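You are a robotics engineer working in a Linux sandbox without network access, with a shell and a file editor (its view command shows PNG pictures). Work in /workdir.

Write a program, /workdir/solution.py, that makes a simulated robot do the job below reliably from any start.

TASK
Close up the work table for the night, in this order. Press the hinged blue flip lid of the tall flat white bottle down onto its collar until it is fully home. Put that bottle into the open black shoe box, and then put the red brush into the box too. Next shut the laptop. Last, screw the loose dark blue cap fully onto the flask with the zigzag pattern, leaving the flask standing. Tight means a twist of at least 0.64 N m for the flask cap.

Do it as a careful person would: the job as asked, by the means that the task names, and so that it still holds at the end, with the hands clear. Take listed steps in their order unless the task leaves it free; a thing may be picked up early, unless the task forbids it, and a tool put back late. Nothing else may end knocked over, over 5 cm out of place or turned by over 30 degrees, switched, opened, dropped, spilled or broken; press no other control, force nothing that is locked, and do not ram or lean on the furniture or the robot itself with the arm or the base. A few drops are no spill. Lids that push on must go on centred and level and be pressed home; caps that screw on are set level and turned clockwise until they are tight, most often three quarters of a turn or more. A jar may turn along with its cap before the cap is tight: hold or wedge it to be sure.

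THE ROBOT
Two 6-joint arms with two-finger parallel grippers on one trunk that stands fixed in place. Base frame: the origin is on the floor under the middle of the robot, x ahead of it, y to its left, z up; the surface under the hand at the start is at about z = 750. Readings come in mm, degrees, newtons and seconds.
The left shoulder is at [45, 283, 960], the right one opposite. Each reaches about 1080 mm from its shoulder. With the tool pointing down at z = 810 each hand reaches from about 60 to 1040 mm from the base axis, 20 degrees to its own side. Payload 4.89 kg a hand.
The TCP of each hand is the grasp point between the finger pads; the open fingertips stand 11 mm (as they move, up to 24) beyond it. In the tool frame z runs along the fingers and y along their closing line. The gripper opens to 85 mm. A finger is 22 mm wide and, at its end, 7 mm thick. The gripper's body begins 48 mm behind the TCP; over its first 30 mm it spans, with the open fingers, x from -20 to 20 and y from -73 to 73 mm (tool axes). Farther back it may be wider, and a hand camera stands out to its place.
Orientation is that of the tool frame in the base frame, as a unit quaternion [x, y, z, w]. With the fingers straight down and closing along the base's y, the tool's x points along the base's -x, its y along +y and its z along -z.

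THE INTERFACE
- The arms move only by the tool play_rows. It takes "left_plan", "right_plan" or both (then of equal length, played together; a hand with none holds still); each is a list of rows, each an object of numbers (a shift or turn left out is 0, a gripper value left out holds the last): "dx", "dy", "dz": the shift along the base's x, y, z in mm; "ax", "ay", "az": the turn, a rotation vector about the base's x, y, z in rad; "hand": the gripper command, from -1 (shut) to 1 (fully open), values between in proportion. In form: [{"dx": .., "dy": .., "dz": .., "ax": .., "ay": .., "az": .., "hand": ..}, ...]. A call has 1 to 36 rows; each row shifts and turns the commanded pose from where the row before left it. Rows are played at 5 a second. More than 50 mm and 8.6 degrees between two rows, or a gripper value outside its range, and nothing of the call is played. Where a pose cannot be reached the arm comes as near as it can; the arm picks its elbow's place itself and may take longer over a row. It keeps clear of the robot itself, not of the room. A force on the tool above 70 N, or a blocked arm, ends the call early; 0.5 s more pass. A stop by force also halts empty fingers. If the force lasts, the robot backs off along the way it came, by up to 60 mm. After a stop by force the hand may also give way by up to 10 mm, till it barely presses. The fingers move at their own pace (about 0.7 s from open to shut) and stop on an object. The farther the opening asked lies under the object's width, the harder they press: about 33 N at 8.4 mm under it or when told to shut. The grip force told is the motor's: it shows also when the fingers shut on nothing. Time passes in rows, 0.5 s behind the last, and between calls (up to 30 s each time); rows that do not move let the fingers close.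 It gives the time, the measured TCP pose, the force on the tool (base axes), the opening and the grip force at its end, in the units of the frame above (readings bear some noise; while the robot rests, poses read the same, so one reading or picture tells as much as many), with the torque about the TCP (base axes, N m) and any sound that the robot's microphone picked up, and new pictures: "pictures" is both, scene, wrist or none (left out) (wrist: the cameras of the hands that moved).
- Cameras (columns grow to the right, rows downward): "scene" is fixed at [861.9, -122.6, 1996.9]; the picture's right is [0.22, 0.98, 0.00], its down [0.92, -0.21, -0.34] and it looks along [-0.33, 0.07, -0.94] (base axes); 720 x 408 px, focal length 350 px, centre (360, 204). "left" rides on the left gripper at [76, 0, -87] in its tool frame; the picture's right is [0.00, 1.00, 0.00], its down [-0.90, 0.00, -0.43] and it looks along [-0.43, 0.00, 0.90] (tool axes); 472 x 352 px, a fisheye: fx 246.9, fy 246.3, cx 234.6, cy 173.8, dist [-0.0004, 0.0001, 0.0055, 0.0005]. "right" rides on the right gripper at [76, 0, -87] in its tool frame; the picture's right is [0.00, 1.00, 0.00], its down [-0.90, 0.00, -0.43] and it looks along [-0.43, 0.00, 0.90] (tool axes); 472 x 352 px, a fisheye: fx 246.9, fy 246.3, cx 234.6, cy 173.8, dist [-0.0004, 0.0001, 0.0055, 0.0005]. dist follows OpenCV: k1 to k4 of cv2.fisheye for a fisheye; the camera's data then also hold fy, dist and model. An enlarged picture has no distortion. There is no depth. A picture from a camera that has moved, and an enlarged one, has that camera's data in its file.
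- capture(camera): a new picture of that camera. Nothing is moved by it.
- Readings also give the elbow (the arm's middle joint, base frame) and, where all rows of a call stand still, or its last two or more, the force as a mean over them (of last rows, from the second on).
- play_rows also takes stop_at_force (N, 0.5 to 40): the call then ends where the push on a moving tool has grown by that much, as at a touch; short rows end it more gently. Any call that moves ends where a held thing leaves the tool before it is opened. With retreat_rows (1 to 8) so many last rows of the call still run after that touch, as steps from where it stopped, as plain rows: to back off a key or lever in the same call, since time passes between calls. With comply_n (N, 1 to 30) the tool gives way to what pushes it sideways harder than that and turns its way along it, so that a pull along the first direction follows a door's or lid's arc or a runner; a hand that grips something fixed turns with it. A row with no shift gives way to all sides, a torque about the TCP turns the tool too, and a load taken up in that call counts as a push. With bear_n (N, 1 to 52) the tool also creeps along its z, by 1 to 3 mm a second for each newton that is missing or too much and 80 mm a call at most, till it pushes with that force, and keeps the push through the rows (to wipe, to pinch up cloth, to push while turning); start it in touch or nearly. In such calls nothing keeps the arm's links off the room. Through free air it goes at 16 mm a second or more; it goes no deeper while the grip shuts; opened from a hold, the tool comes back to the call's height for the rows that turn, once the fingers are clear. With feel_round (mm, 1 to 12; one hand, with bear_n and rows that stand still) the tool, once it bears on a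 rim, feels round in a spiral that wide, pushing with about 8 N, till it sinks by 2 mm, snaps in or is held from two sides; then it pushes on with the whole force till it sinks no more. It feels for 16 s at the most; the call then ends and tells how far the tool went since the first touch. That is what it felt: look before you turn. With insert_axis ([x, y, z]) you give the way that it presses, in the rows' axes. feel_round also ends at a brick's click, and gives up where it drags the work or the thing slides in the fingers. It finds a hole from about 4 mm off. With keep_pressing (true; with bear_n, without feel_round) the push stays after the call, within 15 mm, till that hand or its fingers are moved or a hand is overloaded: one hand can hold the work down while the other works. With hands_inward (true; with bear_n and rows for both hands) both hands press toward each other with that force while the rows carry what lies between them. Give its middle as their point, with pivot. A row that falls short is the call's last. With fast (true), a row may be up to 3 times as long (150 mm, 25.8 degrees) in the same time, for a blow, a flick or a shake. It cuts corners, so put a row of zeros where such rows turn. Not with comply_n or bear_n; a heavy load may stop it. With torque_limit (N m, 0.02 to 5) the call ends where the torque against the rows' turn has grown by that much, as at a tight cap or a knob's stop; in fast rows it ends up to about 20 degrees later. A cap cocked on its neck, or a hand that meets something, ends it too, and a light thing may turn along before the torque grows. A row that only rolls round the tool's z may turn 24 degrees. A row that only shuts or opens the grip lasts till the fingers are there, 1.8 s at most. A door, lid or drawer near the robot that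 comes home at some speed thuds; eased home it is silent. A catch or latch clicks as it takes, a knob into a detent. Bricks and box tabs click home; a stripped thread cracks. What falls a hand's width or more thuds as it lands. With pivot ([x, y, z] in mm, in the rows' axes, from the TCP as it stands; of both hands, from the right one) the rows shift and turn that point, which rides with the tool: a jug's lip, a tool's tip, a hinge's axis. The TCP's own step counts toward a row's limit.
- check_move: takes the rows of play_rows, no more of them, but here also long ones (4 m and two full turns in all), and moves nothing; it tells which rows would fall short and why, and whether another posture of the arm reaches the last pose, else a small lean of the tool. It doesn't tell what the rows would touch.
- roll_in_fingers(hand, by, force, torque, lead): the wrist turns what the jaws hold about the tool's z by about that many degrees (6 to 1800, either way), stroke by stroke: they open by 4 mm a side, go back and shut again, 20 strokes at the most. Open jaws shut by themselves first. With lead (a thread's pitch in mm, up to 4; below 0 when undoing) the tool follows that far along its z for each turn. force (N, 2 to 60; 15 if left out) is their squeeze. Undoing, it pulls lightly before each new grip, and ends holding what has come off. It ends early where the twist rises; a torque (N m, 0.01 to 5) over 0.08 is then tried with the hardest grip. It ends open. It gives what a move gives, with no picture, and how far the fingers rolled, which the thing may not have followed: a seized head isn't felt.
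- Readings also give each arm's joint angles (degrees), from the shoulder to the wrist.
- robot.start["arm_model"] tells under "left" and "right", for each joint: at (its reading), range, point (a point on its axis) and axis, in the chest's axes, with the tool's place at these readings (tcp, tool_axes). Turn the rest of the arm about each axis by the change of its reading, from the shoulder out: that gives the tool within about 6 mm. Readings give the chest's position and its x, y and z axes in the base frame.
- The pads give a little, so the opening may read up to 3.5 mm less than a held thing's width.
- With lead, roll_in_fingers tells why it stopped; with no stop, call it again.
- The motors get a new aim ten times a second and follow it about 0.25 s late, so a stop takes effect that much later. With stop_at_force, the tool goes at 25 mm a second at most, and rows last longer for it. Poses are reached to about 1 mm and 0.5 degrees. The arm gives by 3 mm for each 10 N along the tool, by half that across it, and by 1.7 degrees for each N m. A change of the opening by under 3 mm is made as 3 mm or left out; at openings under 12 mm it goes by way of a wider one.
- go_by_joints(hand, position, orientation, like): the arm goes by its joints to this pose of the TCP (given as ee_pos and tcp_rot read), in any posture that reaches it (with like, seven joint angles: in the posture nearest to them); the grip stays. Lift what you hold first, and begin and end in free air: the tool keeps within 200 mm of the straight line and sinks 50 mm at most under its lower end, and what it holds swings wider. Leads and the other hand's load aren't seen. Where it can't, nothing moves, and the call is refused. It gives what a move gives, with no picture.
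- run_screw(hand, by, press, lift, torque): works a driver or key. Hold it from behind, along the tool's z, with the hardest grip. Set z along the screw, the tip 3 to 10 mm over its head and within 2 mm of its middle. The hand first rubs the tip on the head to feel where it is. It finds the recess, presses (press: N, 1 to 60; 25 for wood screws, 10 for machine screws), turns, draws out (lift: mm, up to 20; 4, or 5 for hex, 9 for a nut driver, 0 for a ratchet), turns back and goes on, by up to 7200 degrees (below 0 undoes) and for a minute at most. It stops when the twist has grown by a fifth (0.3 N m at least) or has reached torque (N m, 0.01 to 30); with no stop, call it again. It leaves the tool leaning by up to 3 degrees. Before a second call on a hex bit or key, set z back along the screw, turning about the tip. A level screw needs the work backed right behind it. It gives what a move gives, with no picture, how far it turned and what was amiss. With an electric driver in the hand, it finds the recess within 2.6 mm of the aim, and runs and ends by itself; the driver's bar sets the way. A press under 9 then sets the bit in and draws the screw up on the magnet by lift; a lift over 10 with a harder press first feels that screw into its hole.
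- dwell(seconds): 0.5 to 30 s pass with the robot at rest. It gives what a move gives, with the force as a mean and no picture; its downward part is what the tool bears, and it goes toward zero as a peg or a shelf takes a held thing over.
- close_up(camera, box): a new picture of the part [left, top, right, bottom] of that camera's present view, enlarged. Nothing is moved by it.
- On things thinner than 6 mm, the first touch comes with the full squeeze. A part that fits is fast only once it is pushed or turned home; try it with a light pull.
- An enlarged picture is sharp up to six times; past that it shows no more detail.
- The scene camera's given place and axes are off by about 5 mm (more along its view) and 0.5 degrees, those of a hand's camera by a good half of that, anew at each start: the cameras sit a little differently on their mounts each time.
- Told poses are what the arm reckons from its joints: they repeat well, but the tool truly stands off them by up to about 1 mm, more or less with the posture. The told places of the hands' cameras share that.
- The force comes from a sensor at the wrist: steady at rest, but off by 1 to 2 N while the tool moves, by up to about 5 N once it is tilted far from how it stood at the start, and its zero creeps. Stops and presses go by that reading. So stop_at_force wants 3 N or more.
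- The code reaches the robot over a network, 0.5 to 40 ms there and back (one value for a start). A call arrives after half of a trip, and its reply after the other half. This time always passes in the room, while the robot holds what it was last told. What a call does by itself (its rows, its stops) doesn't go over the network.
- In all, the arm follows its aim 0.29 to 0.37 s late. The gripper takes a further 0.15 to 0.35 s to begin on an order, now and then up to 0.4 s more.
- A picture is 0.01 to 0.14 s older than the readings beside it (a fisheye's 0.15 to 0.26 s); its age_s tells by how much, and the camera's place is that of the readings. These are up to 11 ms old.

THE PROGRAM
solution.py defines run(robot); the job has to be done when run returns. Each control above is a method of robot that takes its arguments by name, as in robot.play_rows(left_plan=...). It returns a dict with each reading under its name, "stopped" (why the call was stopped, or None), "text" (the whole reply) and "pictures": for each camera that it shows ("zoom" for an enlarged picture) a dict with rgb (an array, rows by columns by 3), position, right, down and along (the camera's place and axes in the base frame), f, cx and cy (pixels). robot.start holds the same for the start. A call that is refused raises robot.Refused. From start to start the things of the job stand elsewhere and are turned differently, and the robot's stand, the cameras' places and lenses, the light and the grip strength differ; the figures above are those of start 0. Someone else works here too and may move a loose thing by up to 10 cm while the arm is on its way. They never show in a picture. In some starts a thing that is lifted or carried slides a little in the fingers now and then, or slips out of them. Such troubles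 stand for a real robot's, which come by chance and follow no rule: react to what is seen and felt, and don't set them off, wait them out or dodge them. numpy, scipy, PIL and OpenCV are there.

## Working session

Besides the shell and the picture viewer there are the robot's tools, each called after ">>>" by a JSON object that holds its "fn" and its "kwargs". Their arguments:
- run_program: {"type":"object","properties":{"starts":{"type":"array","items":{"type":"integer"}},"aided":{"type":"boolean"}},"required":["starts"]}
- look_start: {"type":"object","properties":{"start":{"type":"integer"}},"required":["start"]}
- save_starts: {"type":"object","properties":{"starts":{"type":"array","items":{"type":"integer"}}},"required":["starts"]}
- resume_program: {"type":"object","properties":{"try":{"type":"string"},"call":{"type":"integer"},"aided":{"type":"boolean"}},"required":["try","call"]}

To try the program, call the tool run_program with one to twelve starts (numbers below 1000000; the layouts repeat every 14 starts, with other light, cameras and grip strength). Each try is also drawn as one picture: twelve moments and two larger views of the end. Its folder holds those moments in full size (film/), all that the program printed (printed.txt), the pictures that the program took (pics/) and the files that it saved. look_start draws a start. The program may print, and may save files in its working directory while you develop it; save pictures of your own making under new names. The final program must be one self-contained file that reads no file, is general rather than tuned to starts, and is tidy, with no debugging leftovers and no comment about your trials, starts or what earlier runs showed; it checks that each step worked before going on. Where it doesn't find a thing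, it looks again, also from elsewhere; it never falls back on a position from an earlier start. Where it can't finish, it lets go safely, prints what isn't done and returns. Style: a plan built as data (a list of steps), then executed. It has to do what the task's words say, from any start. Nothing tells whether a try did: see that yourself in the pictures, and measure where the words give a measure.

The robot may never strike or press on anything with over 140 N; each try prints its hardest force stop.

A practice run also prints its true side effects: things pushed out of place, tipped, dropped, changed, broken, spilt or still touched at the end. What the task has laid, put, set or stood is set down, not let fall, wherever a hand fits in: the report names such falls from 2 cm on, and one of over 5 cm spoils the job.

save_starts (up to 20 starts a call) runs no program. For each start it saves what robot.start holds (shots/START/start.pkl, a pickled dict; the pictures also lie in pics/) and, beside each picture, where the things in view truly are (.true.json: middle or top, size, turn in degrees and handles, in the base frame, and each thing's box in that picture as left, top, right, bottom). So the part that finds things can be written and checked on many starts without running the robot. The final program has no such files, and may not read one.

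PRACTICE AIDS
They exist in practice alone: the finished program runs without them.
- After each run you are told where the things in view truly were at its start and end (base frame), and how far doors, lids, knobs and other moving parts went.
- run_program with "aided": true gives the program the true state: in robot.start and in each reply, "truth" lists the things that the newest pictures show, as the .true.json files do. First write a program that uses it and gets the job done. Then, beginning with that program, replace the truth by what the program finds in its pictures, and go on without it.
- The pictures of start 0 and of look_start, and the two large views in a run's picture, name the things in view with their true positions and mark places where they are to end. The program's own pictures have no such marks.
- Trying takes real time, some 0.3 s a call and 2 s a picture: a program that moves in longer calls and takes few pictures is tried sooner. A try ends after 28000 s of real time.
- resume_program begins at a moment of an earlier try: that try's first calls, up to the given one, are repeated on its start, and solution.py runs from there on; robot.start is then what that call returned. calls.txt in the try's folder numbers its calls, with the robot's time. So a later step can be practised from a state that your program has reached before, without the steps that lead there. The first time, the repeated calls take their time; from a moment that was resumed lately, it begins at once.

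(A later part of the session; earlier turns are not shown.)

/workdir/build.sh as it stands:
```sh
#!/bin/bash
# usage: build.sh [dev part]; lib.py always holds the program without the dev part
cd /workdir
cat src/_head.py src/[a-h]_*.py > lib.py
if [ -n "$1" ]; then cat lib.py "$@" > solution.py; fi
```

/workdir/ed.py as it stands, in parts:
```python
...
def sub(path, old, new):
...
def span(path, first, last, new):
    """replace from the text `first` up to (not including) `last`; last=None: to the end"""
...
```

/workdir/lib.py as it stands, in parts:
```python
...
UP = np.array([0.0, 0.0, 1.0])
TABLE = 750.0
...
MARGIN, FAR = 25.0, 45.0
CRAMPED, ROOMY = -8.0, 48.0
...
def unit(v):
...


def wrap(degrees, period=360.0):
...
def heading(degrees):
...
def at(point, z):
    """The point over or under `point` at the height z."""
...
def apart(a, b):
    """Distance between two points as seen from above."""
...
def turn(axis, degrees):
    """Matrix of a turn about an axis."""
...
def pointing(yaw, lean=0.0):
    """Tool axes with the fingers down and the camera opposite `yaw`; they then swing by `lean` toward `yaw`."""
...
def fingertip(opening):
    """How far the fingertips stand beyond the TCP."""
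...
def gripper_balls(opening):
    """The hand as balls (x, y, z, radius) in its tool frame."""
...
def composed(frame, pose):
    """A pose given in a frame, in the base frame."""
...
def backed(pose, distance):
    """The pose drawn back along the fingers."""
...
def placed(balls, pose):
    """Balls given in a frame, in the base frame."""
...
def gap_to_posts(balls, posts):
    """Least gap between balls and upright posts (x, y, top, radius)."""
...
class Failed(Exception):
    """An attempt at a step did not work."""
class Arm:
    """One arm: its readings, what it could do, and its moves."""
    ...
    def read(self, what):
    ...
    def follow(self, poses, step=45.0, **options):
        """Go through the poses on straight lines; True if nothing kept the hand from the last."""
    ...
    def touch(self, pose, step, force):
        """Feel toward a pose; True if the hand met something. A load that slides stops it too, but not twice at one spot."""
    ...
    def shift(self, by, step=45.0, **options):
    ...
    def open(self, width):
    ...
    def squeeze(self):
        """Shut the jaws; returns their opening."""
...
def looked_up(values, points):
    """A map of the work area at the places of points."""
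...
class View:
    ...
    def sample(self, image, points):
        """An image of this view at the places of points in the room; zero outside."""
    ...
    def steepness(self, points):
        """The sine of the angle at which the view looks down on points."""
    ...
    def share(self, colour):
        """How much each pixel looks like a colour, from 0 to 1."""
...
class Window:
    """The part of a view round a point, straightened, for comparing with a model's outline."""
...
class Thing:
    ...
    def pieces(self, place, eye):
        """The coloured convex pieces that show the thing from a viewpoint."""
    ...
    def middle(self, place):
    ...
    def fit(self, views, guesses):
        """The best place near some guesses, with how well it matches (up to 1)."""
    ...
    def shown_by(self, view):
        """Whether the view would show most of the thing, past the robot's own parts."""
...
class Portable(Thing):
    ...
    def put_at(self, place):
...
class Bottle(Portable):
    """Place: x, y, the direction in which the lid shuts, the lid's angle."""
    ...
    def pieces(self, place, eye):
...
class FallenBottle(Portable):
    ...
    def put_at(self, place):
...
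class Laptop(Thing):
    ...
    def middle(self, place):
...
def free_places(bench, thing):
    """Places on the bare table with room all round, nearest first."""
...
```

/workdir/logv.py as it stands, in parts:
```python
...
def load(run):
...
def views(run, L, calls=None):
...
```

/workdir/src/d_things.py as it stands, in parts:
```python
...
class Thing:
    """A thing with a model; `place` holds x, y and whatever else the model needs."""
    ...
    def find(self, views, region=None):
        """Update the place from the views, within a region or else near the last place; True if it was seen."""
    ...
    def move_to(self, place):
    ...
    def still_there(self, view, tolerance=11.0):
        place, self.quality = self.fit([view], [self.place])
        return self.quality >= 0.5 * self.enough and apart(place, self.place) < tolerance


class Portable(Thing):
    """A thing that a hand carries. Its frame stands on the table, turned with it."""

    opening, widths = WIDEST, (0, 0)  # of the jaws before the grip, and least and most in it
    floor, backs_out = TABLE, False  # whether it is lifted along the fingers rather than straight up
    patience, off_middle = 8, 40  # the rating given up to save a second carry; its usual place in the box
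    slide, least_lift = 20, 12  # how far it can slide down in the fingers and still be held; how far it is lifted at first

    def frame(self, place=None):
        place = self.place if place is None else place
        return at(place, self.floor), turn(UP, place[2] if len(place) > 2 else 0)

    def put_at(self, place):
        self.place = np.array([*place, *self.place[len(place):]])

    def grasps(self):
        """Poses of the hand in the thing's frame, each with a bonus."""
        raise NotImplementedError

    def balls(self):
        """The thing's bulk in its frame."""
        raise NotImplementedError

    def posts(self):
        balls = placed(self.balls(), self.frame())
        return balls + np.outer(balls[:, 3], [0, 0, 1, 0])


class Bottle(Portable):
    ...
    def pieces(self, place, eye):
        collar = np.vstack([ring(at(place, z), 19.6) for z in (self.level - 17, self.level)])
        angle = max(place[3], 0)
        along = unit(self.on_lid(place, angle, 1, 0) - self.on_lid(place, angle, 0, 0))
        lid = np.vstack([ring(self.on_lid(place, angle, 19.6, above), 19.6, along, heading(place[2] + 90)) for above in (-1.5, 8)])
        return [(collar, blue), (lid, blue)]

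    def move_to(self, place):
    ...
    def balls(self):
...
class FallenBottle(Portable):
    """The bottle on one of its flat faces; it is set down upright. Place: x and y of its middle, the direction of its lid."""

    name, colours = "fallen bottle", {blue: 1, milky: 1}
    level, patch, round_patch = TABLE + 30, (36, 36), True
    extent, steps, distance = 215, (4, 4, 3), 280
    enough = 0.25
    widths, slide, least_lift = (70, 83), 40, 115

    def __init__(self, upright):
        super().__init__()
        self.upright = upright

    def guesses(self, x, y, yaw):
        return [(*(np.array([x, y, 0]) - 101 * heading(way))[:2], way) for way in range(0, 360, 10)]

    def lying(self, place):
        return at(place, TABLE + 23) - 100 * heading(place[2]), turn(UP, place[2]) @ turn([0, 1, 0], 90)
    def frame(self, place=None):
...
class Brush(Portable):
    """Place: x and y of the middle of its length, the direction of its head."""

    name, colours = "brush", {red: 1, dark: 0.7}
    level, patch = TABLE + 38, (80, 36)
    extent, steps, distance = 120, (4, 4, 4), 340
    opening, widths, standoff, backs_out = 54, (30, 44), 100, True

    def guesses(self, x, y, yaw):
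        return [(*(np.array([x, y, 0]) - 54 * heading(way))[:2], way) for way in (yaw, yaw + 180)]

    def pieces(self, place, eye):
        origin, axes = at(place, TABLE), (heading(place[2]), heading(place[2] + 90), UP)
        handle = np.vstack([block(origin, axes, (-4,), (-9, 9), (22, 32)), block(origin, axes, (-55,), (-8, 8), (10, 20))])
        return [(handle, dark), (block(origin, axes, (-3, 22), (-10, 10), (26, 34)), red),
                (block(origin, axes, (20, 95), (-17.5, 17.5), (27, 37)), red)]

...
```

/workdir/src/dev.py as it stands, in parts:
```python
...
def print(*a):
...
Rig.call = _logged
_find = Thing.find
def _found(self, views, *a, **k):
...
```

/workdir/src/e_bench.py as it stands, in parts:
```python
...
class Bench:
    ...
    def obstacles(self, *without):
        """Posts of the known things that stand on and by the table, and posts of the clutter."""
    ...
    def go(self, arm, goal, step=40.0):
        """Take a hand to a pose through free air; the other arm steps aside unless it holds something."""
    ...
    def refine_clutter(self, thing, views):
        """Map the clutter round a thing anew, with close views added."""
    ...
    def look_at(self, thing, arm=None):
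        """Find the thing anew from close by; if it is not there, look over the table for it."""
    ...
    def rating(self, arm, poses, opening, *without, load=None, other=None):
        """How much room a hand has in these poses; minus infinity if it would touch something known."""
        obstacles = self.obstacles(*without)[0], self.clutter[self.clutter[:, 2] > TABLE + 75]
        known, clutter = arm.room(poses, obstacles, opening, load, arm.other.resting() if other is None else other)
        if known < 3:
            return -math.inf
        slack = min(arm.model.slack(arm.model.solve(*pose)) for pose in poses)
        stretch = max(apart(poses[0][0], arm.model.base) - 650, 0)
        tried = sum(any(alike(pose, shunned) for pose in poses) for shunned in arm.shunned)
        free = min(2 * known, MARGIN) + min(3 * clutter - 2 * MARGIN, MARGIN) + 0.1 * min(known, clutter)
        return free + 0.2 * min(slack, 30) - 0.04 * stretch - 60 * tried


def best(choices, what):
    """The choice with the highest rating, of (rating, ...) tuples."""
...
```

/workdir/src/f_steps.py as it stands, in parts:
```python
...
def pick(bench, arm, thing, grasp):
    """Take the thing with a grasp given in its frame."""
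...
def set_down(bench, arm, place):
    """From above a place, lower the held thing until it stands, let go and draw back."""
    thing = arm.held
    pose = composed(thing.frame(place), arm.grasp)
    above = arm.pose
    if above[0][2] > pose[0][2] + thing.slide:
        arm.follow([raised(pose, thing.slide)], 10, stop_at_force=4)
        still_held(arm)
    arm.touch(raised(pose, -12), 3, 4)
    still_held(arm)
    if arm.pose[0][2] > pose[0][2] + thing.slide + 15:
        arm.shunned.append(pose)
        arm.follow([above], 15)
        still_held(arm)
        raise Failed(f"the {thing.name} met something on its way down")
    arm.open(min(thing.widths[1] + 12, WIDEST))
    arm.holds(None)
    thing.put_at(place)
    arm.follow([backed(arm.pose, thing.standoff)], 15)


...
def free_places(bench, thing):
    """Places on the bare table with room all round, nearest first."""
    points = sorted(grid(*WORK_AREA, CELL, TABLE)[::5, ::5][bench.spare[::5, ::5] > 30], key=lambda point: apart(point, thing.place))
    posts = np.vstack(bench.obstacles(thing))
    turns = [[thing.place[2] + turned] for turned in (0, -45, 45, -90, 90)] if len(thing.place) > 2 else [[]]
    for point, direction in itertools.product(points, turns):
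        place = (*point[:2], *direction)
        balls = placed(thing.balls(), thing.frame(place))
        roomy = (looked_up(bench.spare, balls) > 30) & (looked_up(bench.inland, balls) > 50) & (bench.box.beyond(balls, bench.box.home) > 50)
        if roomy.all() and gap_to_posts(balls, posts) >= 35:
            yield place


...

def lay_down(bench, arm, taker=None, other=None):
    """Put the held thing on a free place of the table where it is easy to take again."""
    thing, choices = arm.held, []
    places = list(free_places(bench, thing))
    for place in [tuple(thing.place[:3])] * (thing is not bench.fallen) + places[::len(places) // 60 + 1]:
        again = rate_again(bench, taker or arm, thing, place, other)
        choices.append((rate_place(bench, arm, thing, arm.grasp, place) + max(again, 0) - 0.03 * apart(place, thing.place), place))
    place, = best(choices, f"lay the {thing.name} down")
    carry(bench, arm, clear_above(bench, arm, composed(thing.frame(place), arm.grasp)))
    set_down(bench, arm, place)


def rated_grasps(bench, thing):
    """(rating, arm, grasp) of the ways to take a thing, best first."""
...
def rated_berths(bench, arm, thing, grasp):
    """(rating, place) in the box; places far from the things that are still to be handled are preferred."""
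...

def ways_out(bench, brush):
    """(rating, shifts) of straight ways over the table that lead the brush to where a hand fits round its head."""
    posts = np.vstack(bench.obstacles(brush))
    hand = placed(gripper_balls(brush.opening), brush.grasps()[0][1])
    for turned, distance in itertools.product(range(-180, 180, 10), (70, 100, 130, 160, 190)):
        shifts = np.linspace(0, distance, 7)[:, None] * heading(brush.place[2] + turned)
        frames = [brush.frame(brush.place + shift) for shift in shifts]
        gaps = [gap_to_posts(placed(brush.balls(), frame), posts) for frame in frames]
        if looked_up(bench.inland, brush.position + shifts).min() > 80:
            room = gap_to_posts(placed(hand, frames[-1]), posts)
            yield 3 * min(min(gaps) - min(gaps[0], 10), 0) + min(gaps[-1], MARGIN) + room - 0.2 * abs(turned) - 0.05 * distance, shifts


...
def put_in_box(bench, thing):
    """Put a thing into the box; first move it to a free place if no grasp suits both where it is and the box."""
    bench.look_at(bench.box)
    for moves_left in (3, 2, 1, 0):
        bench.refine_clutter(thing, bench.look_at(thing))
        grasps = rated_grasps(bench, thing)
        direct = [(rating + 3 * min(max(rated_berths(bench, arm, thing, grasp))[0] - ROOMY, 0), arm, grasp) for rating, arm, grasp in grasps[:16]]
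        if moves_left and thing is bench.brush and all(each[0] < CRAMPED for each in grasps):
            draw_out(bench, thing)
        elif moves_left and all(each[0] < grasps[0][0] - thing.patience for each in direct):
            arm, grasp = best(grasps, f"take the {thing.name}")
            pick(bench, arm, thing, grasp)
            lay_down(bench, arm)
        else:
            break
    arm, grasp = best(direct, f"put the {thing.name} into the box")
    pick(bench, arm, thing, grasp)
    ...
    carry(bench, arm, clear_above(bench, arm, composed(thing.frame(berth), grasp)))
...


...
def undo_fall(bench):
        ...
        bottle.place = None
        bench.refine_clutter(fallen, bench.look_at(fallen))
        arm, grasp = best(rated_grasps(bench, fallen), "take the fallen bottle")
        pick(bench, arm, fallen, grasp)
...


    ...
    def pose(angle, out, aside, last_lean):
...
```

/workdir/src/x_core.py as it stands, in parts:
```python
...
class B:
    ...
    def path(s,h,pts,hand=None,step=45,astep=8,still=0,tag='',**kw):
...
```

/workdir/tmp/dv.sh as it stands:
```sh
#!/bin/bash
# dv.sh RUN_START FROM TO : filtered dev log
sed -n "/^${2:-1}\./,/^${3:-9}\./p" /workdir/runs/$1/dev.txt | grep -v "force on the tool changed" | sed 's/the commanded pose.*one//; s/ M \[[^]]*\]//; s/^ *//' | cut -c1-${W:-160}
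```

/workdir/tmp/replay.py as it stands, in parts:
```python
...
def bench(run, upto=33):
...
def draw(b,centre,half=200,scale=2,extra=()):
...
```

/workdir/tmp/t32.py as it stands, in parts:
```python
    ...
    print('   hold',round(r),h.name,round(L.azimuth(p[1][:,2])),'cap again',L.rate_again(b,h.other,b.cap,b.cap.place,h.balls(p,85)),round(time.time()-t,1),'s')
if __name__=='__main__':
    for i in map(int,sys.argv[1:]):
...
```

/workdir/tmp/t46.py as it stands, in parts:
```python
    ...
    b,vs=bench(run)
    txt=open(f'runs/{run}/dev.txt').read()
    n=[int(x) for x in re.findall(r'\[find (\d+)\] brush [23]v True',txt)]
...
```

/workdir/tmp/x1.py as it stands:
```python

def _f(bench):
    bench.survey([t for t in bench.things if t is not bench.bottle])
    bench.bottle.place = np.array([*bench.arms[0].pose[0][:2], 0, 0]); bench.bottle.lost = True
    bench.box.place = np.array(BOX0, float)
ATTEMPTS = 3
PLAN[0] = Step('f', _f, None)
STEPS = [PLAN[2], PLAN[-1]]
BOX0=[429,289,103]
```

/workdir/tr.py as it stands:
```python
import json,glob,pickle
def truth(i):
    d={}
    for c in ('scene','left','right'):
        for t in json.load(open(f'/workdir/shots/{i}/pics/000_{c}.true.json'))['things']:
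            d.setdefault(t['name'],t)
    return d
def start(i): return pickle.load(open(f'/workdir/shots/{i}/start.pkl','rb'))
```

View /workdir/runs/030_start32/film.png

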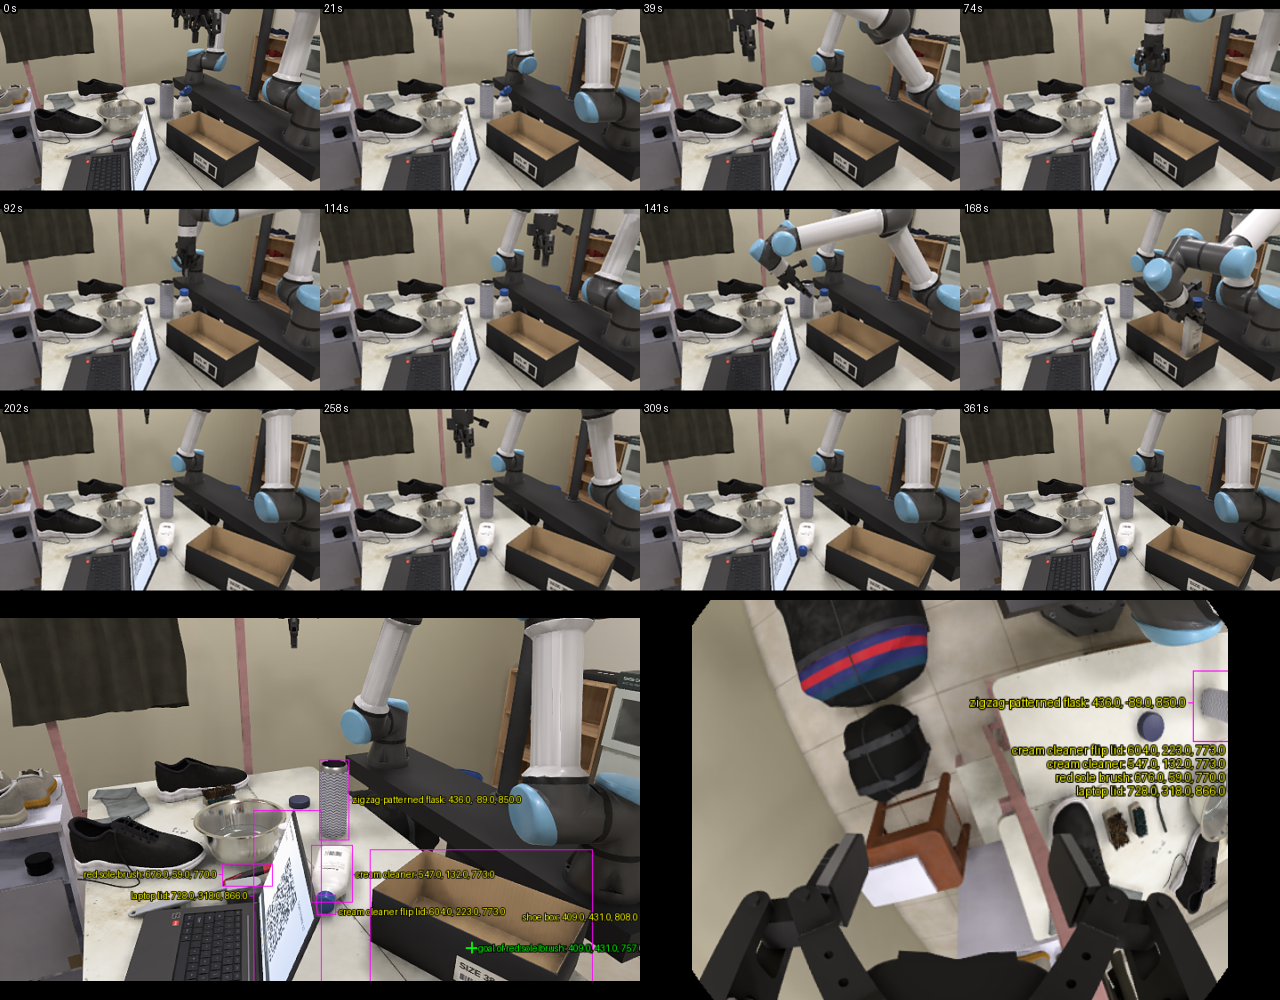

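```bash
cd /workdir && grep -h "\[best\]" runs/01[5-9]*/dev.txt runs/02*/dev.txt | sed 's/ *\[best\] //; s/ of .*//' | awk -F': ' '{a[$1]=a[$1]" "$2} END{for(k in a) print k":"a[k]}' | while IFS=: read k v; do echo "$k: $(echo $v | tr ' ' '\n' | sort -n | head -12 | tr '\n' ' ') (n=$(echo $v | wc -w))"; done; tail -5 runs/030_start32/dev.txt; python3 - <<'E'
import pickle
log=pickle.load(open('runs/030_start32/log.pkl','rb'))
print(log[-1][0],log[-1][4]['left_ee_pos'],log[-1][4]['text'][:300])
E
```

```text
hold the flask and turn the cap: 111 111 111 111 112 112 113 128 129 130 131 131  (n=21)
reach the laptop's lid: 69 70 78 79 79 79 80 80 80 80 80 80  (n=21)
lay the cap down: 98 99 105 115 116 116 116  (n=7)
put the brush into the box: -27 -27 -26 -24 -12 35 50 51 51 51 51 51  (n=67)
slide the brush out: -47 -3 3  (n=3)
turn the cap while the other hand holds the flask: 116 123 125 130 134 134 134 134  (n=8)
take the brush: -78 -78 -78 -78 -78 -25 -24 -24 -24 -24 -23 -23  (n=63)
take the cap: 47 50 51 54 55 57 58 58 58 58 58 58  (n=20)
put the bottle into the box: 38 39 40 40 40 41 46 46 46 46 47 47  (n=85)
reach the flip lid: 63 63 64 65 65 65 65 66 66 66 66 66  (n=37)
lay the bottle down: 119 121 121 121 121 121 121 121 121 121 121 121  (n=12)
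hold the flask: 65 65 65 72 76 76 76  (n=7)
lay the brush down: 107 107 112 113 113 113 113 114 115 115 115 115  (n=18)
      [truth 113] pump collar [650.0, 129.0, 823.0] -> [656.0, 139.0, 825.0] yaw -60.0->-58.0 tilt 9
  the left arm was stopped on its way
  the left arm was stopped on its way
Not done: put the bottle into the box
cpu 23
112 [541.6, 123.4, 965.4] taken
```

```bash
cd /workdir && python3 - <<'E'
from ed import *
sub('e_bench.py','''        if known < 3:
            return -math.inf
        slack''','''        if known < 3 or clutter < 0:
            return -math.inf
        slack''')
sub('e_bench.py','minus infinity if it would touch something known','minus infinity if it would touch something')
span('f_steps.py','def ways_out(bench, brush):','''    arm, grasp = best(direct''','''def ways_out(bench, thing):
    """(rating, shifts) of straight ways over the table that lead the thing to where a hand fits round it."""
    posts, (origin, axes) = np.vstack(bench.obstacles(thing)), thing.frame()
    hands = [placed(gripper_balls(thing.opening), grasp) for _, grasp in thing.grasps()[:4]]
    for turned, distance in itertools.product(range(-180, 180, 10), range(40, 200, 30)):
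        shifts = np.linspace(0, distance, 7)[:, None] * heading(thing.place[2] + turned)
        gaps = [gap_to_posts(placed(thing.balls(), (origin + shift, axes)), posts) for shift in shifts]
        squeezed = max(min(gaps[0], 10) - min(gaps), 0)
        if squeezed < 15 and looked_up(bench.inland, thing.position + shifts).min() > 80:
            room = max(gap_to_posts(placed(hand, (origin + shifts[-1], axes)), posts) for hand in hands)
            yield min(gaps[-1], MARGIN) + room - 3 * squeezed - 0.1 * abs(turned) - 0.05 * distance, shifts


def draw_out(bench, thing):
    """Press the shut fingertips on a lying thing and slide it over the table to where there is room to grip it."""
    choices = []
    for (rating, shifts), arm in itertools.product(sorted(ways_out(bench, thing), key=lambda way: way[0])[-3:], bench.arms):
        for (along, aside, height), yaw, lean in itertools.product(thing.top_spots, (90, -90, 0, 180), (0, -15, 15)):
            spot, rot = composed((at(thing.place, TABLE), turn(UP, thing.place[2])), ([along, aside, height], pointing(yaw, lean)))
            poses = [(spot + shift - rot @ [11 * np.sign(lean), 0, fingertip(0)], rot) for shift in shifts]
            bonus = rating - 0.2 * abs(lean) - 0.3 * abs(aside)
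            choices.append((bonus + bench.rating(arm, [*poses, backed(poses[0], 70)], 0, thing), arm, poses))
    arm, poses = best(choices, f"slide the {thing.name} out")
    bench.go(arm, backed(poses[0], 120))
    arm.squeeze()
    try:
        if not arm.touch(backed(poses[0], -10), 4, 3) or arm.pose[0][2] > poses[0][0][2] + 8:
            arm.shunned.append(poses[0])
            raise Failed(f"the fingers did not come down on the {thing.name}")
        arm.shift(poses[-1][0] - poses[0][0], 5, bear_n=thing.press, stop_at_force=thing.press + 7)
        thing.move_to(thing.place + at(arm.pose[0] - poses[0][0], 0))
    finally:
        arm.follow([backed(arm.pose, 120)], 15)


def ways_to_take(bench, thing):
    """Look at the thing and rate its grasps; where it lies too cramped for all of them, slide it out first."""
    for slides_left in (2, 1, 0):
        bench.refine_clutter(thing, bench.look_at(thing))
        grasps = rated_grasps(bench, thing)
        if not slides_left or not thing.top_spots or any(each[0] > CRAMPED for each in grasps):
            return grasps
        draw_out(bench, thing)


def put_in_box(bench, thing):
    """Put a thing into the box; first move it to a free place if no grasp suits both where it is and the box."""
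    bench.look_at(bench.box)
    for last_chance in (False, False, True):
        grasps = ways_to_take(bench, thing)
        direct = [(rating + 3 * min(max(rated_berths(bench, arm, thing, grasp))[0] - ROOMY, 0), arm, grasp) for rating, arm, grasp in grasps[:16]]
        if last_chance or any(each[0] > grasps[0][0] - thing.patience for each in direct):
            break
        arm, grasp = best(grasps, f"take the {thing.name}")
        pick(bench, arm, thing, grasp)
        lay_down(bench, arm)
''')
sub('f_steps.py','''        bench.refine_clutter(fallen, bench.look_at(fallen))
        arm, grasp = best(rated_grasps(bench, fallen), "take the fallen bottle")''','''        arm, grasp = best(ways_to_take(bench, fallen), "take the fallen bottle")''')
sub('d_things.py','''    slide, least_lift = 20, 12''','''    top_spots, press = (), 0  # where (along, aside, height) and how hard fingertips may press to slide it over the table
    slide, least_lift = 20, 12''')
sub('d_things.py','''    widths, slide, least_lift = (70, 83), 40, 115
''','''    widths, slide, least_lift = (70, 83), 40, 115
    top_spots, press = [(-15, 0, 46), (-50, 0, 46), (20, 0, 46)], 13
''')
sub('d_things.py','''    opening, widths, standoff, backs_out = 54, (30, 44), 100, True
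''','''    opening, widths, standoff, backs_out = 54, (30, 44), 100, True
    top_spots, press = list(itertools.product((45, 80), (0, -8, 8), (39,))), 5
''')
sub('dev.py','''_find = Thing.find''','''_follow = Arm.follow
def _followed(self, poses, *a, **k):
    ok = _follow(self, poses, *a, **k)
    if not ok and not self.rig.state['stopped']: print(f"      [short {_N[0]}] {self.name} by {(self.pose[0] - poses[-1][0]).round(0)} F {self.read('force')} {self.rig.state['text'][:200]!r}")
    return ok
Arm.follow = _followed
_find = Thing.find''')
E
./build.sh src/dev.py tmp/resume.py tmp/x1.py
```

```text
(no output)
```

>>> {"fn": "resume_program", "kwargs": {"try": "022_start32", "call": 106, "aided": true}}

```text
start 32: the program ran to its end; ended at 342 s after 104 calls; force stops 0; side effects: shoe box was pushed out of place; cream cleaner is still touched; picture: runs/031_start32/film.png
truly, at the start (base frame, mm): cream cleaner flip lid middle [431.0, 109.0, 974.0], turned to 110.0 degrees (shut 0.0, open 150.0); cream cleaner middle [431.0, 79.0, 853.0], turned -1.0 degrees; shoe box middle [429.0, 289.0, 808.0], turned 103.0 degrees; red sole brush middle [676.0, 59.0, 770.0], turned 78.0 degrees; laptop lid middle [728.0, 318.0, 866.0], turned to 111.0 degrees (shut 0.0, open 111.0); zigzag-patterned flask middle [436.0, -89.0, 850.0], turned -26.0 degrees; foam cleaner pump middle [646.0, 127.0, 908.0], slid to -0.0 (shut 0.0, open 13.0); pump collar middle [650.0, 129.0, 823.0], turned -60.0 degrees
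truly, at the end (base frame, mm): cream cleaner flip lid middle [540.0, 155.0, 1002.0], turned to -0.0 degrees (shut 0.0, open 150.0); cream cleaner middle [477.0, 68.0, 1002.0], turned 144.0 degrees; shoe box middle [409.0, 431.0, 808.0], turned 115.0 degrees; red sole brush middle [676.0, 59.0, 770.0], turned 78.0 degrees; laptop lid middle [728.0, 318.0, 866.0], turned to 111.0 degrees (shut 0.0, open 111.0); zigzag-patterned flask middle [436.0, -89.0, 850.0], turned -26.0 degrees; foam cleaner pump middle [646.0, 127.0, 908.0], slid to -0.0 (shut 0.0, open 13.0); pump collar middle [650.0, 129.0, 823.0], turned -60.0 degrees; foam cleaner bottle middle [650.0, 129.0, 812.0], turned -60.0 degrees; steel bowl middle [687.0, -94.0, 798.0], turned 90.0 degrees; long-handled scouring brush middle [832.0, 88.0, 767.0], turned 83.0 degrees; laptop esc key middle [769.0, 170.0, 765.0], slid to -0.0 (shut 0.0, open 2.0); laptop f one key middle [774.0, 188.0, 765.0], slid to -0.0 (shut 0.0, open 2.0); laptop grave key middle [784.0, 165.0, 765.0], slid to -0.0 (shut 0.0, open 2.0); laptop f two key middle [779.0, 206.0, 765.0], slid to -0.0 (shut 0.0, open 2.0); laptop one key middle [789.0, 184.0, 765.0], slid to -0.0 (shut 0.0, open 2.0)
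truly, parts that move: cream cleaner flip lid turns from 0 (shut) to 150 (open) degrees: 110 at the start, 0 to 110 on the way, -0 at the end; laptop lid turns from 0 (shut) to 111 (open) degrees: 111 at the start, 111 to 111 on the way, 111 at the end; foam cleaner pump slides from 0 (shut) to 13 (open) mm: -0 at the start, -0 to -0 on the way, -0 at the end; laptop esc key slides from 0 (shut) to 2 (open) mm: -0 at the start, -0 to -0 on the way, -0 at the end; laptop f one key slides from 0 (shut) to 2 (open) mm: -0 at the start, -0 to -0 on the way, -0 at the end; laptop grave key slides from 0 (shut) to 2 (open) mm: -0 at the start, -0 to -0 on the way, -0 at the end; laptop f two key slides from 0 (shut) to 2 (open) mm: -0 at the start, -0 to -0 on the way, -0 at the end; laptop one key slides from 0 (shut) to 2 (open) mm: -0 at the start, -0 to -0 on the way, -0 at the end
1. f
2. put the bottle into the box
  there is no room to lay the fallen bottle down
  there is no room to lay the fallen bottle down
  there is no room to lay the fallen bottle down
  there is no room to lay the fallen bottle down
  there is no room to lay the fallen bottle down
  there is no room to lay the fallen bottle down
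Not done: put the bottle into the box
```

```bash
cd /workdir && W=200 tmp/dv.sh 031_start32 2 9 | sed -n '5,22p'; cat > tmp/t53.py <<'E'
import sys; sys.path.insert(0,"/workdir/tmp")
from replay import *
b,vs=bench('031_start32'); b.bottle.place=None; f=b.fallen; f.place=np.array([470,68,54.]); b.box.home=np.array([429,289,103.])
a=b.arms[0]; pl=list(L.free_places(b,f)); print(len(pl), sorted({(p[0],p[1]) for p in pl}))
im=draw(b,(500,0),half=500,scale=1); sp=cv2.resize(np.uint8(np.clip(b.spare*3,0,255)),None,fx=6,fy=6); cv2.imwrite('tmp/m.png',sp[:,:])
E
python3 tmp/t53.py
```

```text
[find 62] fallen bottle 10v True q0.66 [550. 126.  59.] err [ 4.  -3.6  0.9]
[find 71] fallen bottle 3v True q0.67 [549. 130.  59.] err [3.5 0.2 1.1]
[best] slide the fallen bottle out: 85 of 132/216 ['left'] []
[truth 76] cream cleaner [547.0, 132.0, 773.0] -> [474.0, 69.0, 773.0] yaw 148.0->144.0 tilt 90
[find 87] fallen bottle 3v True q0.70 [476.  67.  54.] err [ 2.9  0.1 -0.2]
[best] take the fallen bottle: 53 of 8/8 ['left'] [-68]
[truth 97] cream cleaner [475.0, 69.0, 773.0] -> [476.0, 67.0, 773.0] yaw 144.0->144.0 tilt 90
[hold 103 t=338.7] fallen bottle tcp [476.  67. 786.] w 79.2 g 26.6 F [0.2, -0.4, -6.7] in hand [-2.  0.  5.] tilt 90
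[hold 104 t=341.7] fallen bottle tcp [ 477.   67. 1007.] w 79.2 g 26.6 F [0.7, -0.8, -8.0] in hand [-2.  0.  4.] tilt 90
[best] lay the fallen bottle down: -inf of 0/53 [] []
there is no room to lay the fallen bottle down
[best] lay the fallen bottle down: -inf of 0/53 [] []
there is no room to lay the fallen bottle down
[best] lay the fallen bottle down: -inf of 0/53 [] []
there is no room to lay the fallen bottle down
[best] lay the fallen bottle down: -inf of 0/53 [] []
there is no room to lay the fallen bottle down
[best] lay the fallen bottle down: -inf of 0/53 [] []
218 [(np.float64(350.0), np.float64(-500.0)), (np.float64(350.0), np.float64(-470.0)), (np.float64(350.0), np.float64(-440.0)), (np.float64(350.0), np.float64(-410.0)), (np.float64(350.0), np.float64(-380.0)), (np.float64(350.0), np.float64(-350.0)), (np.float64(350.0), np.float64(-320.0)), (np.float64(350.0), np.float64(-290.0)), (np.float64(350.0), np.float64(-260.0)), (np.float64(350.0), np.float64(-230.0)), (np.float64(350.0), np.float64(-200.0)), (np.float64(350.0), np.float64(-170.0)), (np.float64(350.0), np.float64(-20.0)), (np.float64(350.0), np.float64(10.0)), (np.float64(350.0), np.float64(40.0)), (np.float64(380.0), np.float64(-500.0)), (np.float64(380.0), np.float64(-470.0)), (np.float64(380.0), np.float64(-440.0)), (np.float64(380.0), np.float64(-410.0)), (np.float64(380.0), np.float64(-380.0)), (np.float64(380.0), np.float64(-230.0)), (np.float64(380.0), np.float64(-200.0)), (np.float64(380.0), np.float64(10.0)), (np.float64(380.0), np.float64(40.0)), (np.float64(410.0), np.float64(-500.0)), (np.float64(410.0), np.float64(-470.0)), (np.float64(410.0), np.float64(-440.0)), (np.float64(410.0), np.float64(-410.0)), (np.float64(410.0), np.float64(-200.0)), (np.float64(410.0), np.float64(10.0)),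 (np.float64(440.0), np.float64(-530.0)), (np.float64(440.0), np.float64(-500.0)), (np.float64(440.0), np.float64(-470.0)), (np.float64(440.0), np.float64(-440.0)), (np.float64(440.0), np.float64(-410.0)), (np.float64(440.0), np.float64(-200.0)), (np.float64(470.0), np.float64(-500.0)), (np.float64(470.0), np.float64(-470.0)), (np.float64(470.0), np.float64(-440.0)), (np.float64(470.0), np.float64(-410.0)), (np.float64(470.0), np.float64(-200.0)), (np.float64(500.0), np.float64(-410.0)), (np.float64(500.0), np.float64(-380.0)), (np.float64(500.0), np.float64(-200.0)), (np.float64(500.0), np.float64(-170.0)), (np.float64(620.0), np.float64(370.0)), (np.float64(620.0), np.float64(400.0)), (np.float64(620.0), np.float64(430.0)), (np.float64(620.0), np.float64(460.0)), (np.float64(620.0), np.float64(490.0)), (np.float64(650.0), np.float64(460.0)), (np.float64(650.0), np.float64(490.0)), (np.float64(800.0), np.float64(-350.0)), (np.float64(800.0), np.float64(-320.0)), (np.float64(830.0), np.float64(-350.0)), (np.float64(860.0), np.float64(-320.0)), (np.float64(890.0), np.float64(-290.0))]
```

```bash
cd /workdir && python3 - <<'E'
from ed import *
sub('f_steps.py','for turned in (0, -45, 45, -90, 90)]','for turned in (0, -45, 45, -90, 90, -135, 135, 180)]')
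span('f_steps.py','def lay_down(bench','''        again = rate_again''','''def lay_down(bench, arm, taker=None, other=None):
    """Put the held thing on a free place of the table where it is easy to take again, or else back where it came from."""
    thing, choices = arm.held, [(-1000, None)]
    places = list(free_places(bench, thing))
    for place in places[::len(places) // 200 * 2 + 1]:
''')
sub('f_steps.py','''    thing.put_at(place)
''','''    if place is not None:
        thing.put_at(place)
''')
sub('f_steps.py','''        lay_down(bench, arm)
    fallen.place = None
''','''        lay_down(bench, arm)
        if bottle.place is None:
            raise Failed("there is no room to stand the bottle up")
    fallen.place = None
''')
E
./build.sh src/dev.py tmp/resume.py tmp/x1.py
```

```text
(no output)
```

>>> {"fn": "resume_program", "kwargs": {"try": "022_start32", "call": 106, "aided": true}}

```text
start 32: the program ran to its end; ended at 556 s after 212 calls; force stops 0; side effects: none; picture: runs/032_start32/film.png
truly, at the start (base frame, mm): cream cleaner flip lid middle [431.0, 109.0, 974.0], turned to 110.0 degrees (shut 0.0, open 150.0); cream cleaner middle [431.0, 79.0, 853.0], turned -1.0 degrees; shoe box middle [429.0, 289.0, 808.0], turned 103.0 degrees; red sole brush middle [676.0, 59.0, 770.0], turned 78.0 degrees; laptop lid middle [728.0, 318.0, 866.0], turned to 111.0 degrees (shut 0.0, open 111.0); zigzag-patterned flask middle [436.0, -89.0, 850.0], turned -26.0 degrees; foam cleaner pump middle [646.0, 127.0, 908.0], slid to -0.0 (shut 0.0, open 13.0); pump collar middle [650.0, 129.0, 823.0], turned -60.0 degrees
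truly, at the end (base frame, mm): cream cleaner flip lid middle [382.0, 10.0, 960.0], turned to -0.0 degrees (shut 0.0, open 150.0); cream cleaner middle [383.0, 10.0, 853.0], turned -35.0 degrees; shoe box middle [427.0, 286.0, 808.0], turned 103.0 degrees; red sole brush middle [676.0, 59.0, 770.0], turned 78.0 degrees; laptop lid middle [728.0, 318.0, 866.0], turned to 111.0 degrees (shut 0.0, open 111.0); zigzag-patterned flask middle [436.0, -89.0, 850.0], turned -26.0 degrees
truly, parts that move: cream cleaner flip lid turns from 0 (shut) to 150 (open) degrees: 110 at the start, 0 to 110 on the way, -0 at the end; laptop lid turns from 0 (shut) to 111 (open) degrees: 111 at the start, 111 to 111 on the way, 111 at the end; foam cleaner pump slides from 0 (shut) to 13 (open) mm: -0 at the start, -0 to -0 on the way, -0 at the end; laptop esc key slides from 0 (shut) to 2 (open) mm: -0 at the start, -0 to -0 on the way, -0 at the end; laptop f one key slides from 0 (shut) to 2 (open) mm: -0 at the start, -0 to -0 on the way, -0 at the end; laptop grave key slides from 0 (shut) to 2 (open) mm: -0 at the start, -0 to -0 on the way, -0 at the end; laptop f two key slides from 0 (shut) to 2 (open) mm: -0 at the start, -0 to -0 on the way, -0 at the end; laptop one key slides from 0 (shut) to 2 (open) mm: -0 at the start, -0 to -0 on the way, -0 at the end
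1. f
2. put the bottle into the box
  the bottle is no longer where it was
  the bottle is no longer where it was
  the bottle is no longer where it was
Not done: put the bottle into the box
```

```bash
cd /workdir && W=200 tmp/dv.sh 032_start32 2 9 | sed -n '10,60p'
```

```text
[best] take the fallen bottle: 53 of 8/8 ['left'] [68]
[truth 97] cream cleaner [474.0, 69.0, 773.0] -> [476.0, 67.0, 773.0] yaw 144.0->144.0 tilt 90
[truth 98] cream cleaner [476.0, 67.0, 773.0] -> [477.0, 65.0, 773.0] yaw 144.0->144.0 tilt 90
[truth 102] cream cleaner [477.0, 66.0, 773.0] -> [475.0, 66.0, 773.0] yaw 143.0->143.0 tilt 90
[hold 103 t=348.0] fallen bottle tcp [475.  67. 786.] w 79.2 g 26.2 F [0.7, -0.4, -7.8] in hand [-1. -1.  2.] tilt 90
[hold 104 t=351.0] fallen bottle tcp [ 475.   67. 1007.] w 79.2 g 26.5 F [0.4, -1.0, -7.8] in hand [-0. -0.  2.] tilt 90
[best] lay the fallen bottle down: 54 of 6/83 [] []
[hold 105 t=360.0] fallen bottle tcp [383.  14. 944.] w 79.2 g 26.8 F [1.1, -2.7, -5.9] in hand [ 0. -0.  2.] tilt 2
[hold 106 t=361.2] fallen bottle tcp [383.  13. 886.] w 79.2 g 26.2 F [1.1, -2.5, -5.8] in hand [-1.  0.  2.] tilt 1
[hold 107 t=364.4] fallen bottle tcp [382.  14. 854.] w 79.2 g 26.2 F [1.4, -2.3, -5.0] in hand [-0.  0.  2.] tilt 1
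[hold 108 t=365.3] fallen bottle tcp [383.  13. 854.] w 79.2 g 26.3 F [1.3, -2.2, -3.8] in hand [-0.  1.  2.] tilt 1
[hold 109 t=366.5] fallen bottle tcp [383.  13. 854.] w 85.1 g 0.2 F [1.1, -2.0, 0.8] in hand [ 0. -1.  3.] tilt 0
[find 119] box 3v True q0.96 [408. 432. 115.] err [-0.8  1.1 -0.2]
[best] grip the box: 60 of 10/16 ['left'] []
[truth 123] shoe box [409.0, 431.0, 808.0] -> [405.0, 429.0, 808.0] yaw 115.0->115.0 tilt 0
[truth 124] shoe box [405.0, 429.0, 808.0] -> [427.0, 286.0, 808.0] yaw 115.0->103.0 tilt 0
[find 136] box 3v True q0.96 [427. 286. 103.] err [-0.2  0.2  0.2]
[find 145] bottle 3v True q0.72 [383.   8. 235.   0.] err [-0.5 -2.1 -0.1  0. ]
[find 154] box 3v True q0.96 [427. 285. 103.] err [-0.  -0.7  0.4]
[find 163] bottle 3v True q0.73 [384.   9. 235.   0.] err [ 0.6 -1.3 -0.1  0. ]
[best] put the bottle into the box: 49 of 4/4 ['left'] [-45]
[still 166] bottle False q0.98
[find 166] bottle 1v False q0.00 [384.   9. 235.   0.] 
the bottle is no longer where it was
[find 176] box 3v True q0.96 [427. 286. 103.] err [-0.4  0.2  0. ]
[find 185] bottle 3v True q0.72 [382.   8. 235.   0.] err [-0.8 -2.2 -0.1  0. ]
[best] put the bottle into the box: 49 of 4/4 ['left'] [-45]
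[still 188] bottle False q0.98
[find 188] bottle 1v False q0.00 [382.   8. 235.   0.] 
the bottle is no longer where it was
[find 198] box 3v True q0.96 [426. 287. 103.] err [-1.1  0.8  0.2]
[find 207] bottle 3v True q0.72 [384.   9. 235.   0.] err [ 0.6 -1.3 -0.1  0. ]
[best] put the bottle into the box: 49 of 4/4 ['left'] [-45]
[still 210] bottle False q0.96
[find 210] bottle 1v False q0.00 [384.   9. 235.   0.] 
the bottle is no longer where it was
Not done: put the bottle into the box
cpu 37
```

```bash
cd /workdir && cat > tmp/t52.py <<'E'
import sys; sys.path.insert(0,"/workdir/tmp")
from replay import *
v=logv.views('032_start32',L,[166])[0]; f=L.Bottle(); t=np.array([383,10,235,0.]); f.place=t
p,q=f.fit([v],[t]); print(p,q,f.shown_by(v),v.pose)
w=L.Window(v,f.middle(t),65,352); im=np.uint8(np.clip(v.sample(v.rgb,w.points)[...,::-1]*200,0,255)).copy()
sh=np.uint8(255*np.dstack([v.sample(v.share(L.blue),w.points),w.seen*.3,0*im[...,0]]))
for pl,col in ((t,(0,0,255)),(p,(0,255,255))):
  for pts,c in f.pieces(pl,None):
    loc=(pts-v.origin)@w.axes.T; px=loc[:,:2]/loc[:,2:]*w.scale+(w.size-1)/2
    for i in (im,sh): cv2.polylines(i,[cv2.convexHull(px.round().astype(np.int32))],True,col)
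cv2.imwrite('tmp/m.png',np.hstack([v.raw[...,::-1],im,sh]))
E
python3 tmp/t52.py
```

```text
[407.9 -12.1 255.  -18.6] 0.972033506380079 True (array([312. ,  59.2, 966.6]), array([[-0.6,  0.6,  0.6],
       [ 0.4,  0.8, -0.4],
       [-0.7,  0. , -0.7]]))
```

View /workdir/tmp/m.png

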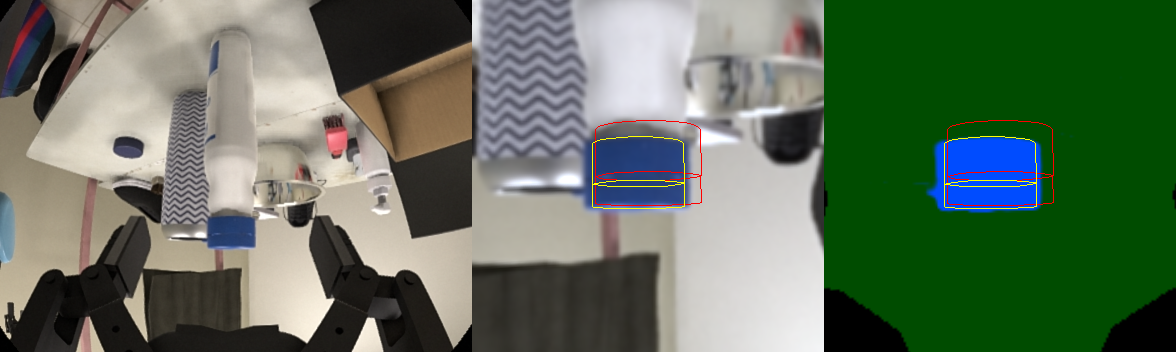

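```bash
cd /workdir && python3 - <<'E'
from ed import *
sub('d_things.py','for z in (self.level - 17, self.level)])','for z in (self.level - 12.5, self.level)])')
sub('d_things.py','''        return self.quality >= 0.5 * self.enough and apart(place, self.place) < tolerance''','''        moved, sight = at(place[:2] - self.place[:2], 0), self.position - view.origin
        doubt = 1 - np.clip(1.5 * view.steepness(self.position), 0.25, 1)  # a flat view tells little of the distance
        moved -= doubt * unit(at(sight, 0)) * (moved @ unit(at(sight, 0)))
        return self.quality >= 0.5 * self.enough and np.linalg.norm(moved) < tolerance''')
E
./build.sh; python3 tmp/t52.py; cat > tmp/t54.py <<'E'
import sys; sys.path.insert(0,"/workdir/tmp")
from replay import *
import glob,re
from multiprocessing import Pool
def job(run):
    txt=open(f'runs/{run}/dev.txt').read(); out=[]
    for n in [int(x) for x in re.findall(r'\[find (\d+)\] bottle 3v True',txt)][:3]:
        vs=logv.views(run,L,range(n-7,n+1))[-3:]; T=vs[-1].T; f=L.Bottle()
        t=np.array([*T['cream cleaner']['centre'][:2],T['cream cleaner']['yaw']-90,T['cream cleaner flip lid']['now']]); f.place=t.copy()
        ok=f.find(vs); e=f.place-t; e[2]=L.wrap(e[2]); out.append([*e,f.quality,t[3]])
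    return out
if __name__=='__main__':
    R=np.array(sum(Pool(8).map(job,[r.split('/')[1] for r in sorted(glob.glob('runs/02[012]_start*'))]),[]))
    for m in (R[:,5]>50,R[:,5]<50): print(m.sum(),'mean',R[m].mean(0),'std',R[m].std(0),'max',np.abs(R[m]).max(0),'minq',R[m,4].min())
E
nproc; python3 tmp/t54.py
```

```text
[388.3   1.2 232.    3.4] 0.966158913191604 True (array([312. ,  59.2, 966.6]), array([[-0.6,  0.6,  0.6],
       [ 0.4,  0.8, -0.4],
       [-0.7,  0. , -0.7]]))
2
22 mean [ -0.3   0.1  -0.4  -2.1   0.8 110. ] std [1.  1.  2.  4.1 0.  0. ] max [  2.    2.    4.4   9.4   0.9 110. ] minq 0.7417286935382787
44 mean [-0.1 -0.4  0.   0.   0.8  0. ] std [1.2 1.1 0.  0.  0.1 0. ] max [3.1 2.3 0.  0.  0.9 0. ] minq 0.6800217527294254
```

```bash
cd /workdir && sed -i 's/^BOX0=.*/BOX0=[505,381,146]/' tmp/x1.py && ./build.sh src/dev.py tmp/resume.py tmp/x1.py
```

```text
(no output)
```

>>> {"fn": "resume_program", "kwargs": {"try": "022_start40", "call": 101, "aided": true}}

```text
start 40: the program ran to its end; ended at 497 s after 207 calls; force stops 0; side effects: none; picture: runs/033_start40/film.png
truly, at the start (base frame, mm): cream cleaner flip lid middle [328.0, -4.0, 974.0], turned to 110.0 degrees (shut 0.0, open 150.0); cream cleaner middle [345.0, 21.0, 853.0], turned 146.0 degrees; shoe box middle [505.0, 381.0, 808.0], turned 146.0 degrees; red sole brush middle [676.0, 9.0, 770.0], turned 78.0 degrees; laptop lid middle [728.0, 268.0, 866.0], turned to 111.0 degrees (shut 0.0, open 111.0); zigzag-patterned flask middle [515.0, -148.0, 850.0], turned 91.0 degrees; foam cleaner pump middle [646.0, 77.0, 908.0], slid to -0.0 (shut 0.0, open 13.0); pump collar middle [650.0, 79.0, 823.0], turned -60.0 degrees; steel bowl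 middle [687.0, -144.0, 798.0], turned 90.0 degrees; foam cleaner bottle middle [650.0, 79.0, 812.0], turned -60.0 degrees
truly, at the end (base frame, mm): cream cleaner flip lid middle [557.0, 249.0, 773.0], turned to 0.0 degrees (shut 0.0, open 150.0); cream cleaner middle [475.0, 180.0, 773.0], turned 130.0 degrees; shoe box middle [521.0, 407.0, 808.0], turned 157.0 degrees; red sole brush middle [676.0, 9.0, 770.0], turned 78.0 degrees; laptop lid middle [728.0, 268.0, 866.0], turned to 111.0 degrees (shut 0.0, open 111.0); zigzag-patterned flask middle [515.0, -148.0, 850.0], turned 91.0 degrees
truly, parts that move: cream cleaner flip lid turns from 0 (shut) to 150 (open) degrees: 110 at the start, -0 to 110 on the way, 0 at the end; laptop lid turns from 0 (shut) to 111 (open) degrees: 111 at the start, 111 to 111 on the way, 111 at the end; foam cleaner pump slides from 0 (shut) to 13 (open) mm: -0 at the start, -0 to -0 on the way, -0 at the end; tongue of the black right trainer turns from 0 (shut) to 50 (open) degrees: -0 at the start, -0 to -0 on the way, -0 at the end; tongue of the black left trainer turns from 0 (shut) to 50 (open) degrees: -0 at the start, -0 to -0 on the way, -0 at the end; laptop esc key slides from 0 (shut) to 2 (open) mm: -0 at the start, -0 to -0 on the way, -0 at the end; laptop f one key slides from 0 (shut) to 2 (open) mm: -0 at the start, -0 to -0 on the way, -0 at the end; laptop f two key slides from 0 (shut) to 2 (open) mm: -0 at the start, -0 to -0 on the way, -0 at the end
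1. f
2. put the bottle into the box
  the fallen bottle slipped out of the fingers
  the fallen bottle slipped out of the fingers
  the fallen bottle slipped out of the fingers
Not done: put the bottle into the box
```

```bash
cd /workdir && W=200 tmp/dv.sh 033_start40 2 9 | sed -n '5,45p'
```

```text
[find 62] fallen bottle 10v True q0.57 [483. 195.  42.] err [ 3.7 -2.4  0.4]
[find 71] fallen bottle 3v True q0.81 [482. 196.  42.] err [ 3.  -0.9  0.7]
[best] take the fallen bottle: 49 of 2/2 ['left'] [-68]
[still 74] fallen bottle True q0.31
[truth 81] cream cleaner [481.0, 199.0, 773.0] -> [482.0, 197.0, 773.0] yaw 131.0->131.0 tilt 90
[hold 87 t=301.9] fallen bottle tcp [482. 197. 787.] w 79.2 g 39.0 F [0.0, 0.9, -8.1] in hand [-1. -0.  4.] tilt 90
[hold 88 t=304.0] fallen bottle tcp [482. 197. 929.] w 42.8 g 1.8 F [0.3, 0.5, -1.5] in hand [-54.   6. 146.] tilt 90
[call 88 t=304.0] stopped in row 8 (left hand): the held thing left the tool;  
the fallen bottle slipped out of the fingers
[find 120] box 10v True q0.99 [522. 404. 156.] err [ 0.9 -3.  -0.8]
[find 120] bottle 10v False q0.00 None 
[find 120] brush 10v True q0.81 [681.   8. 170.] err [ 4.8 -1.5  1.9]
[find 120] fallen bottle 10v True q0.63 [475. 195.  33.] err [ 3.4 -1.9  0.1]
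[find 130] fallen bottle 3v True q0.78 [475. 196.  33.] err [ 3.4 -0.4  0.5]
[best] take the fallen bottle: 51 of 2/2 ['left'] [-68]
[still 133] fallen bottle True q0.38
[truth 140] cream cleaner [474.0, 198.0, 773.0] -> [475.0, 196.0, 773.0] yaw 123.0->122.0 tilt 90
[hold 146 t=396.3] fallen bottle tcp [476. 197. 787.] w 78.8 g 38.7 F [-0.6, 0.6, -6.6] in hand [-3.  1.  8.] tilt 93
[hold 147 t=398.2] fallen bottle tcp [475. 196. 895.] w 24.4 g 2.2 F [0.2, 1.1, -1.7] in hand [-37. -10. 116.] tilt 90
[call 147 t=398.2] stopped in row 6 (left hand): the held thing left the tool;  ['heard: thud']
the fallen bottle slipped out of the fingers
[find 179] box 10v True q0.99 [522. 404. 157.] err [ 1.  -3.3 -0.5]
[find 179] bottle 10v False q0.00 None 
[find 179] brush 10v True q0.80 [681.   7. 170.] err [ 5.  -1.6  1.9]
[find 179] fallen bottle 10v True q0.67 [475. 178.  42.] err [ 3.9 -1.9 -0.4]
[find 189] fallen bottle 3v True q0.79 [474. 180.  42.] err [ 2.6 -0.3 -0.3]
[best] take the fallen bottle: 52 of 2/2 ['left'] [-68]
[still 192] fallen bottle True q0.28
[hold 205 t=490.7] fallen bottle tcp [474. 180. 787.] w 79.2 g 38.8 F [0.1, 1.3, -7.7] in hand [-2.  0.  3.] tilt 89
[hold 206 t=492.3] fallen bottle tcp [474. 180. 878.] w 37.2 g 1.5 F [0.2, 1.0, -1.2] in hand [-38.   1.  96.] tilt 90
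[call 206 t=492.3] stopped in row 5 (left hand): the held thing left the tool;  
the fallen bottle slipped out of the fingers
[truth 207] cream cleaner [473.0, 181.0, 774.0] -> [475.0, 180.0, 773.0] yaw 130.0->130.0 tilt 90
Not done: put the bottle into the box
cpu 40
```

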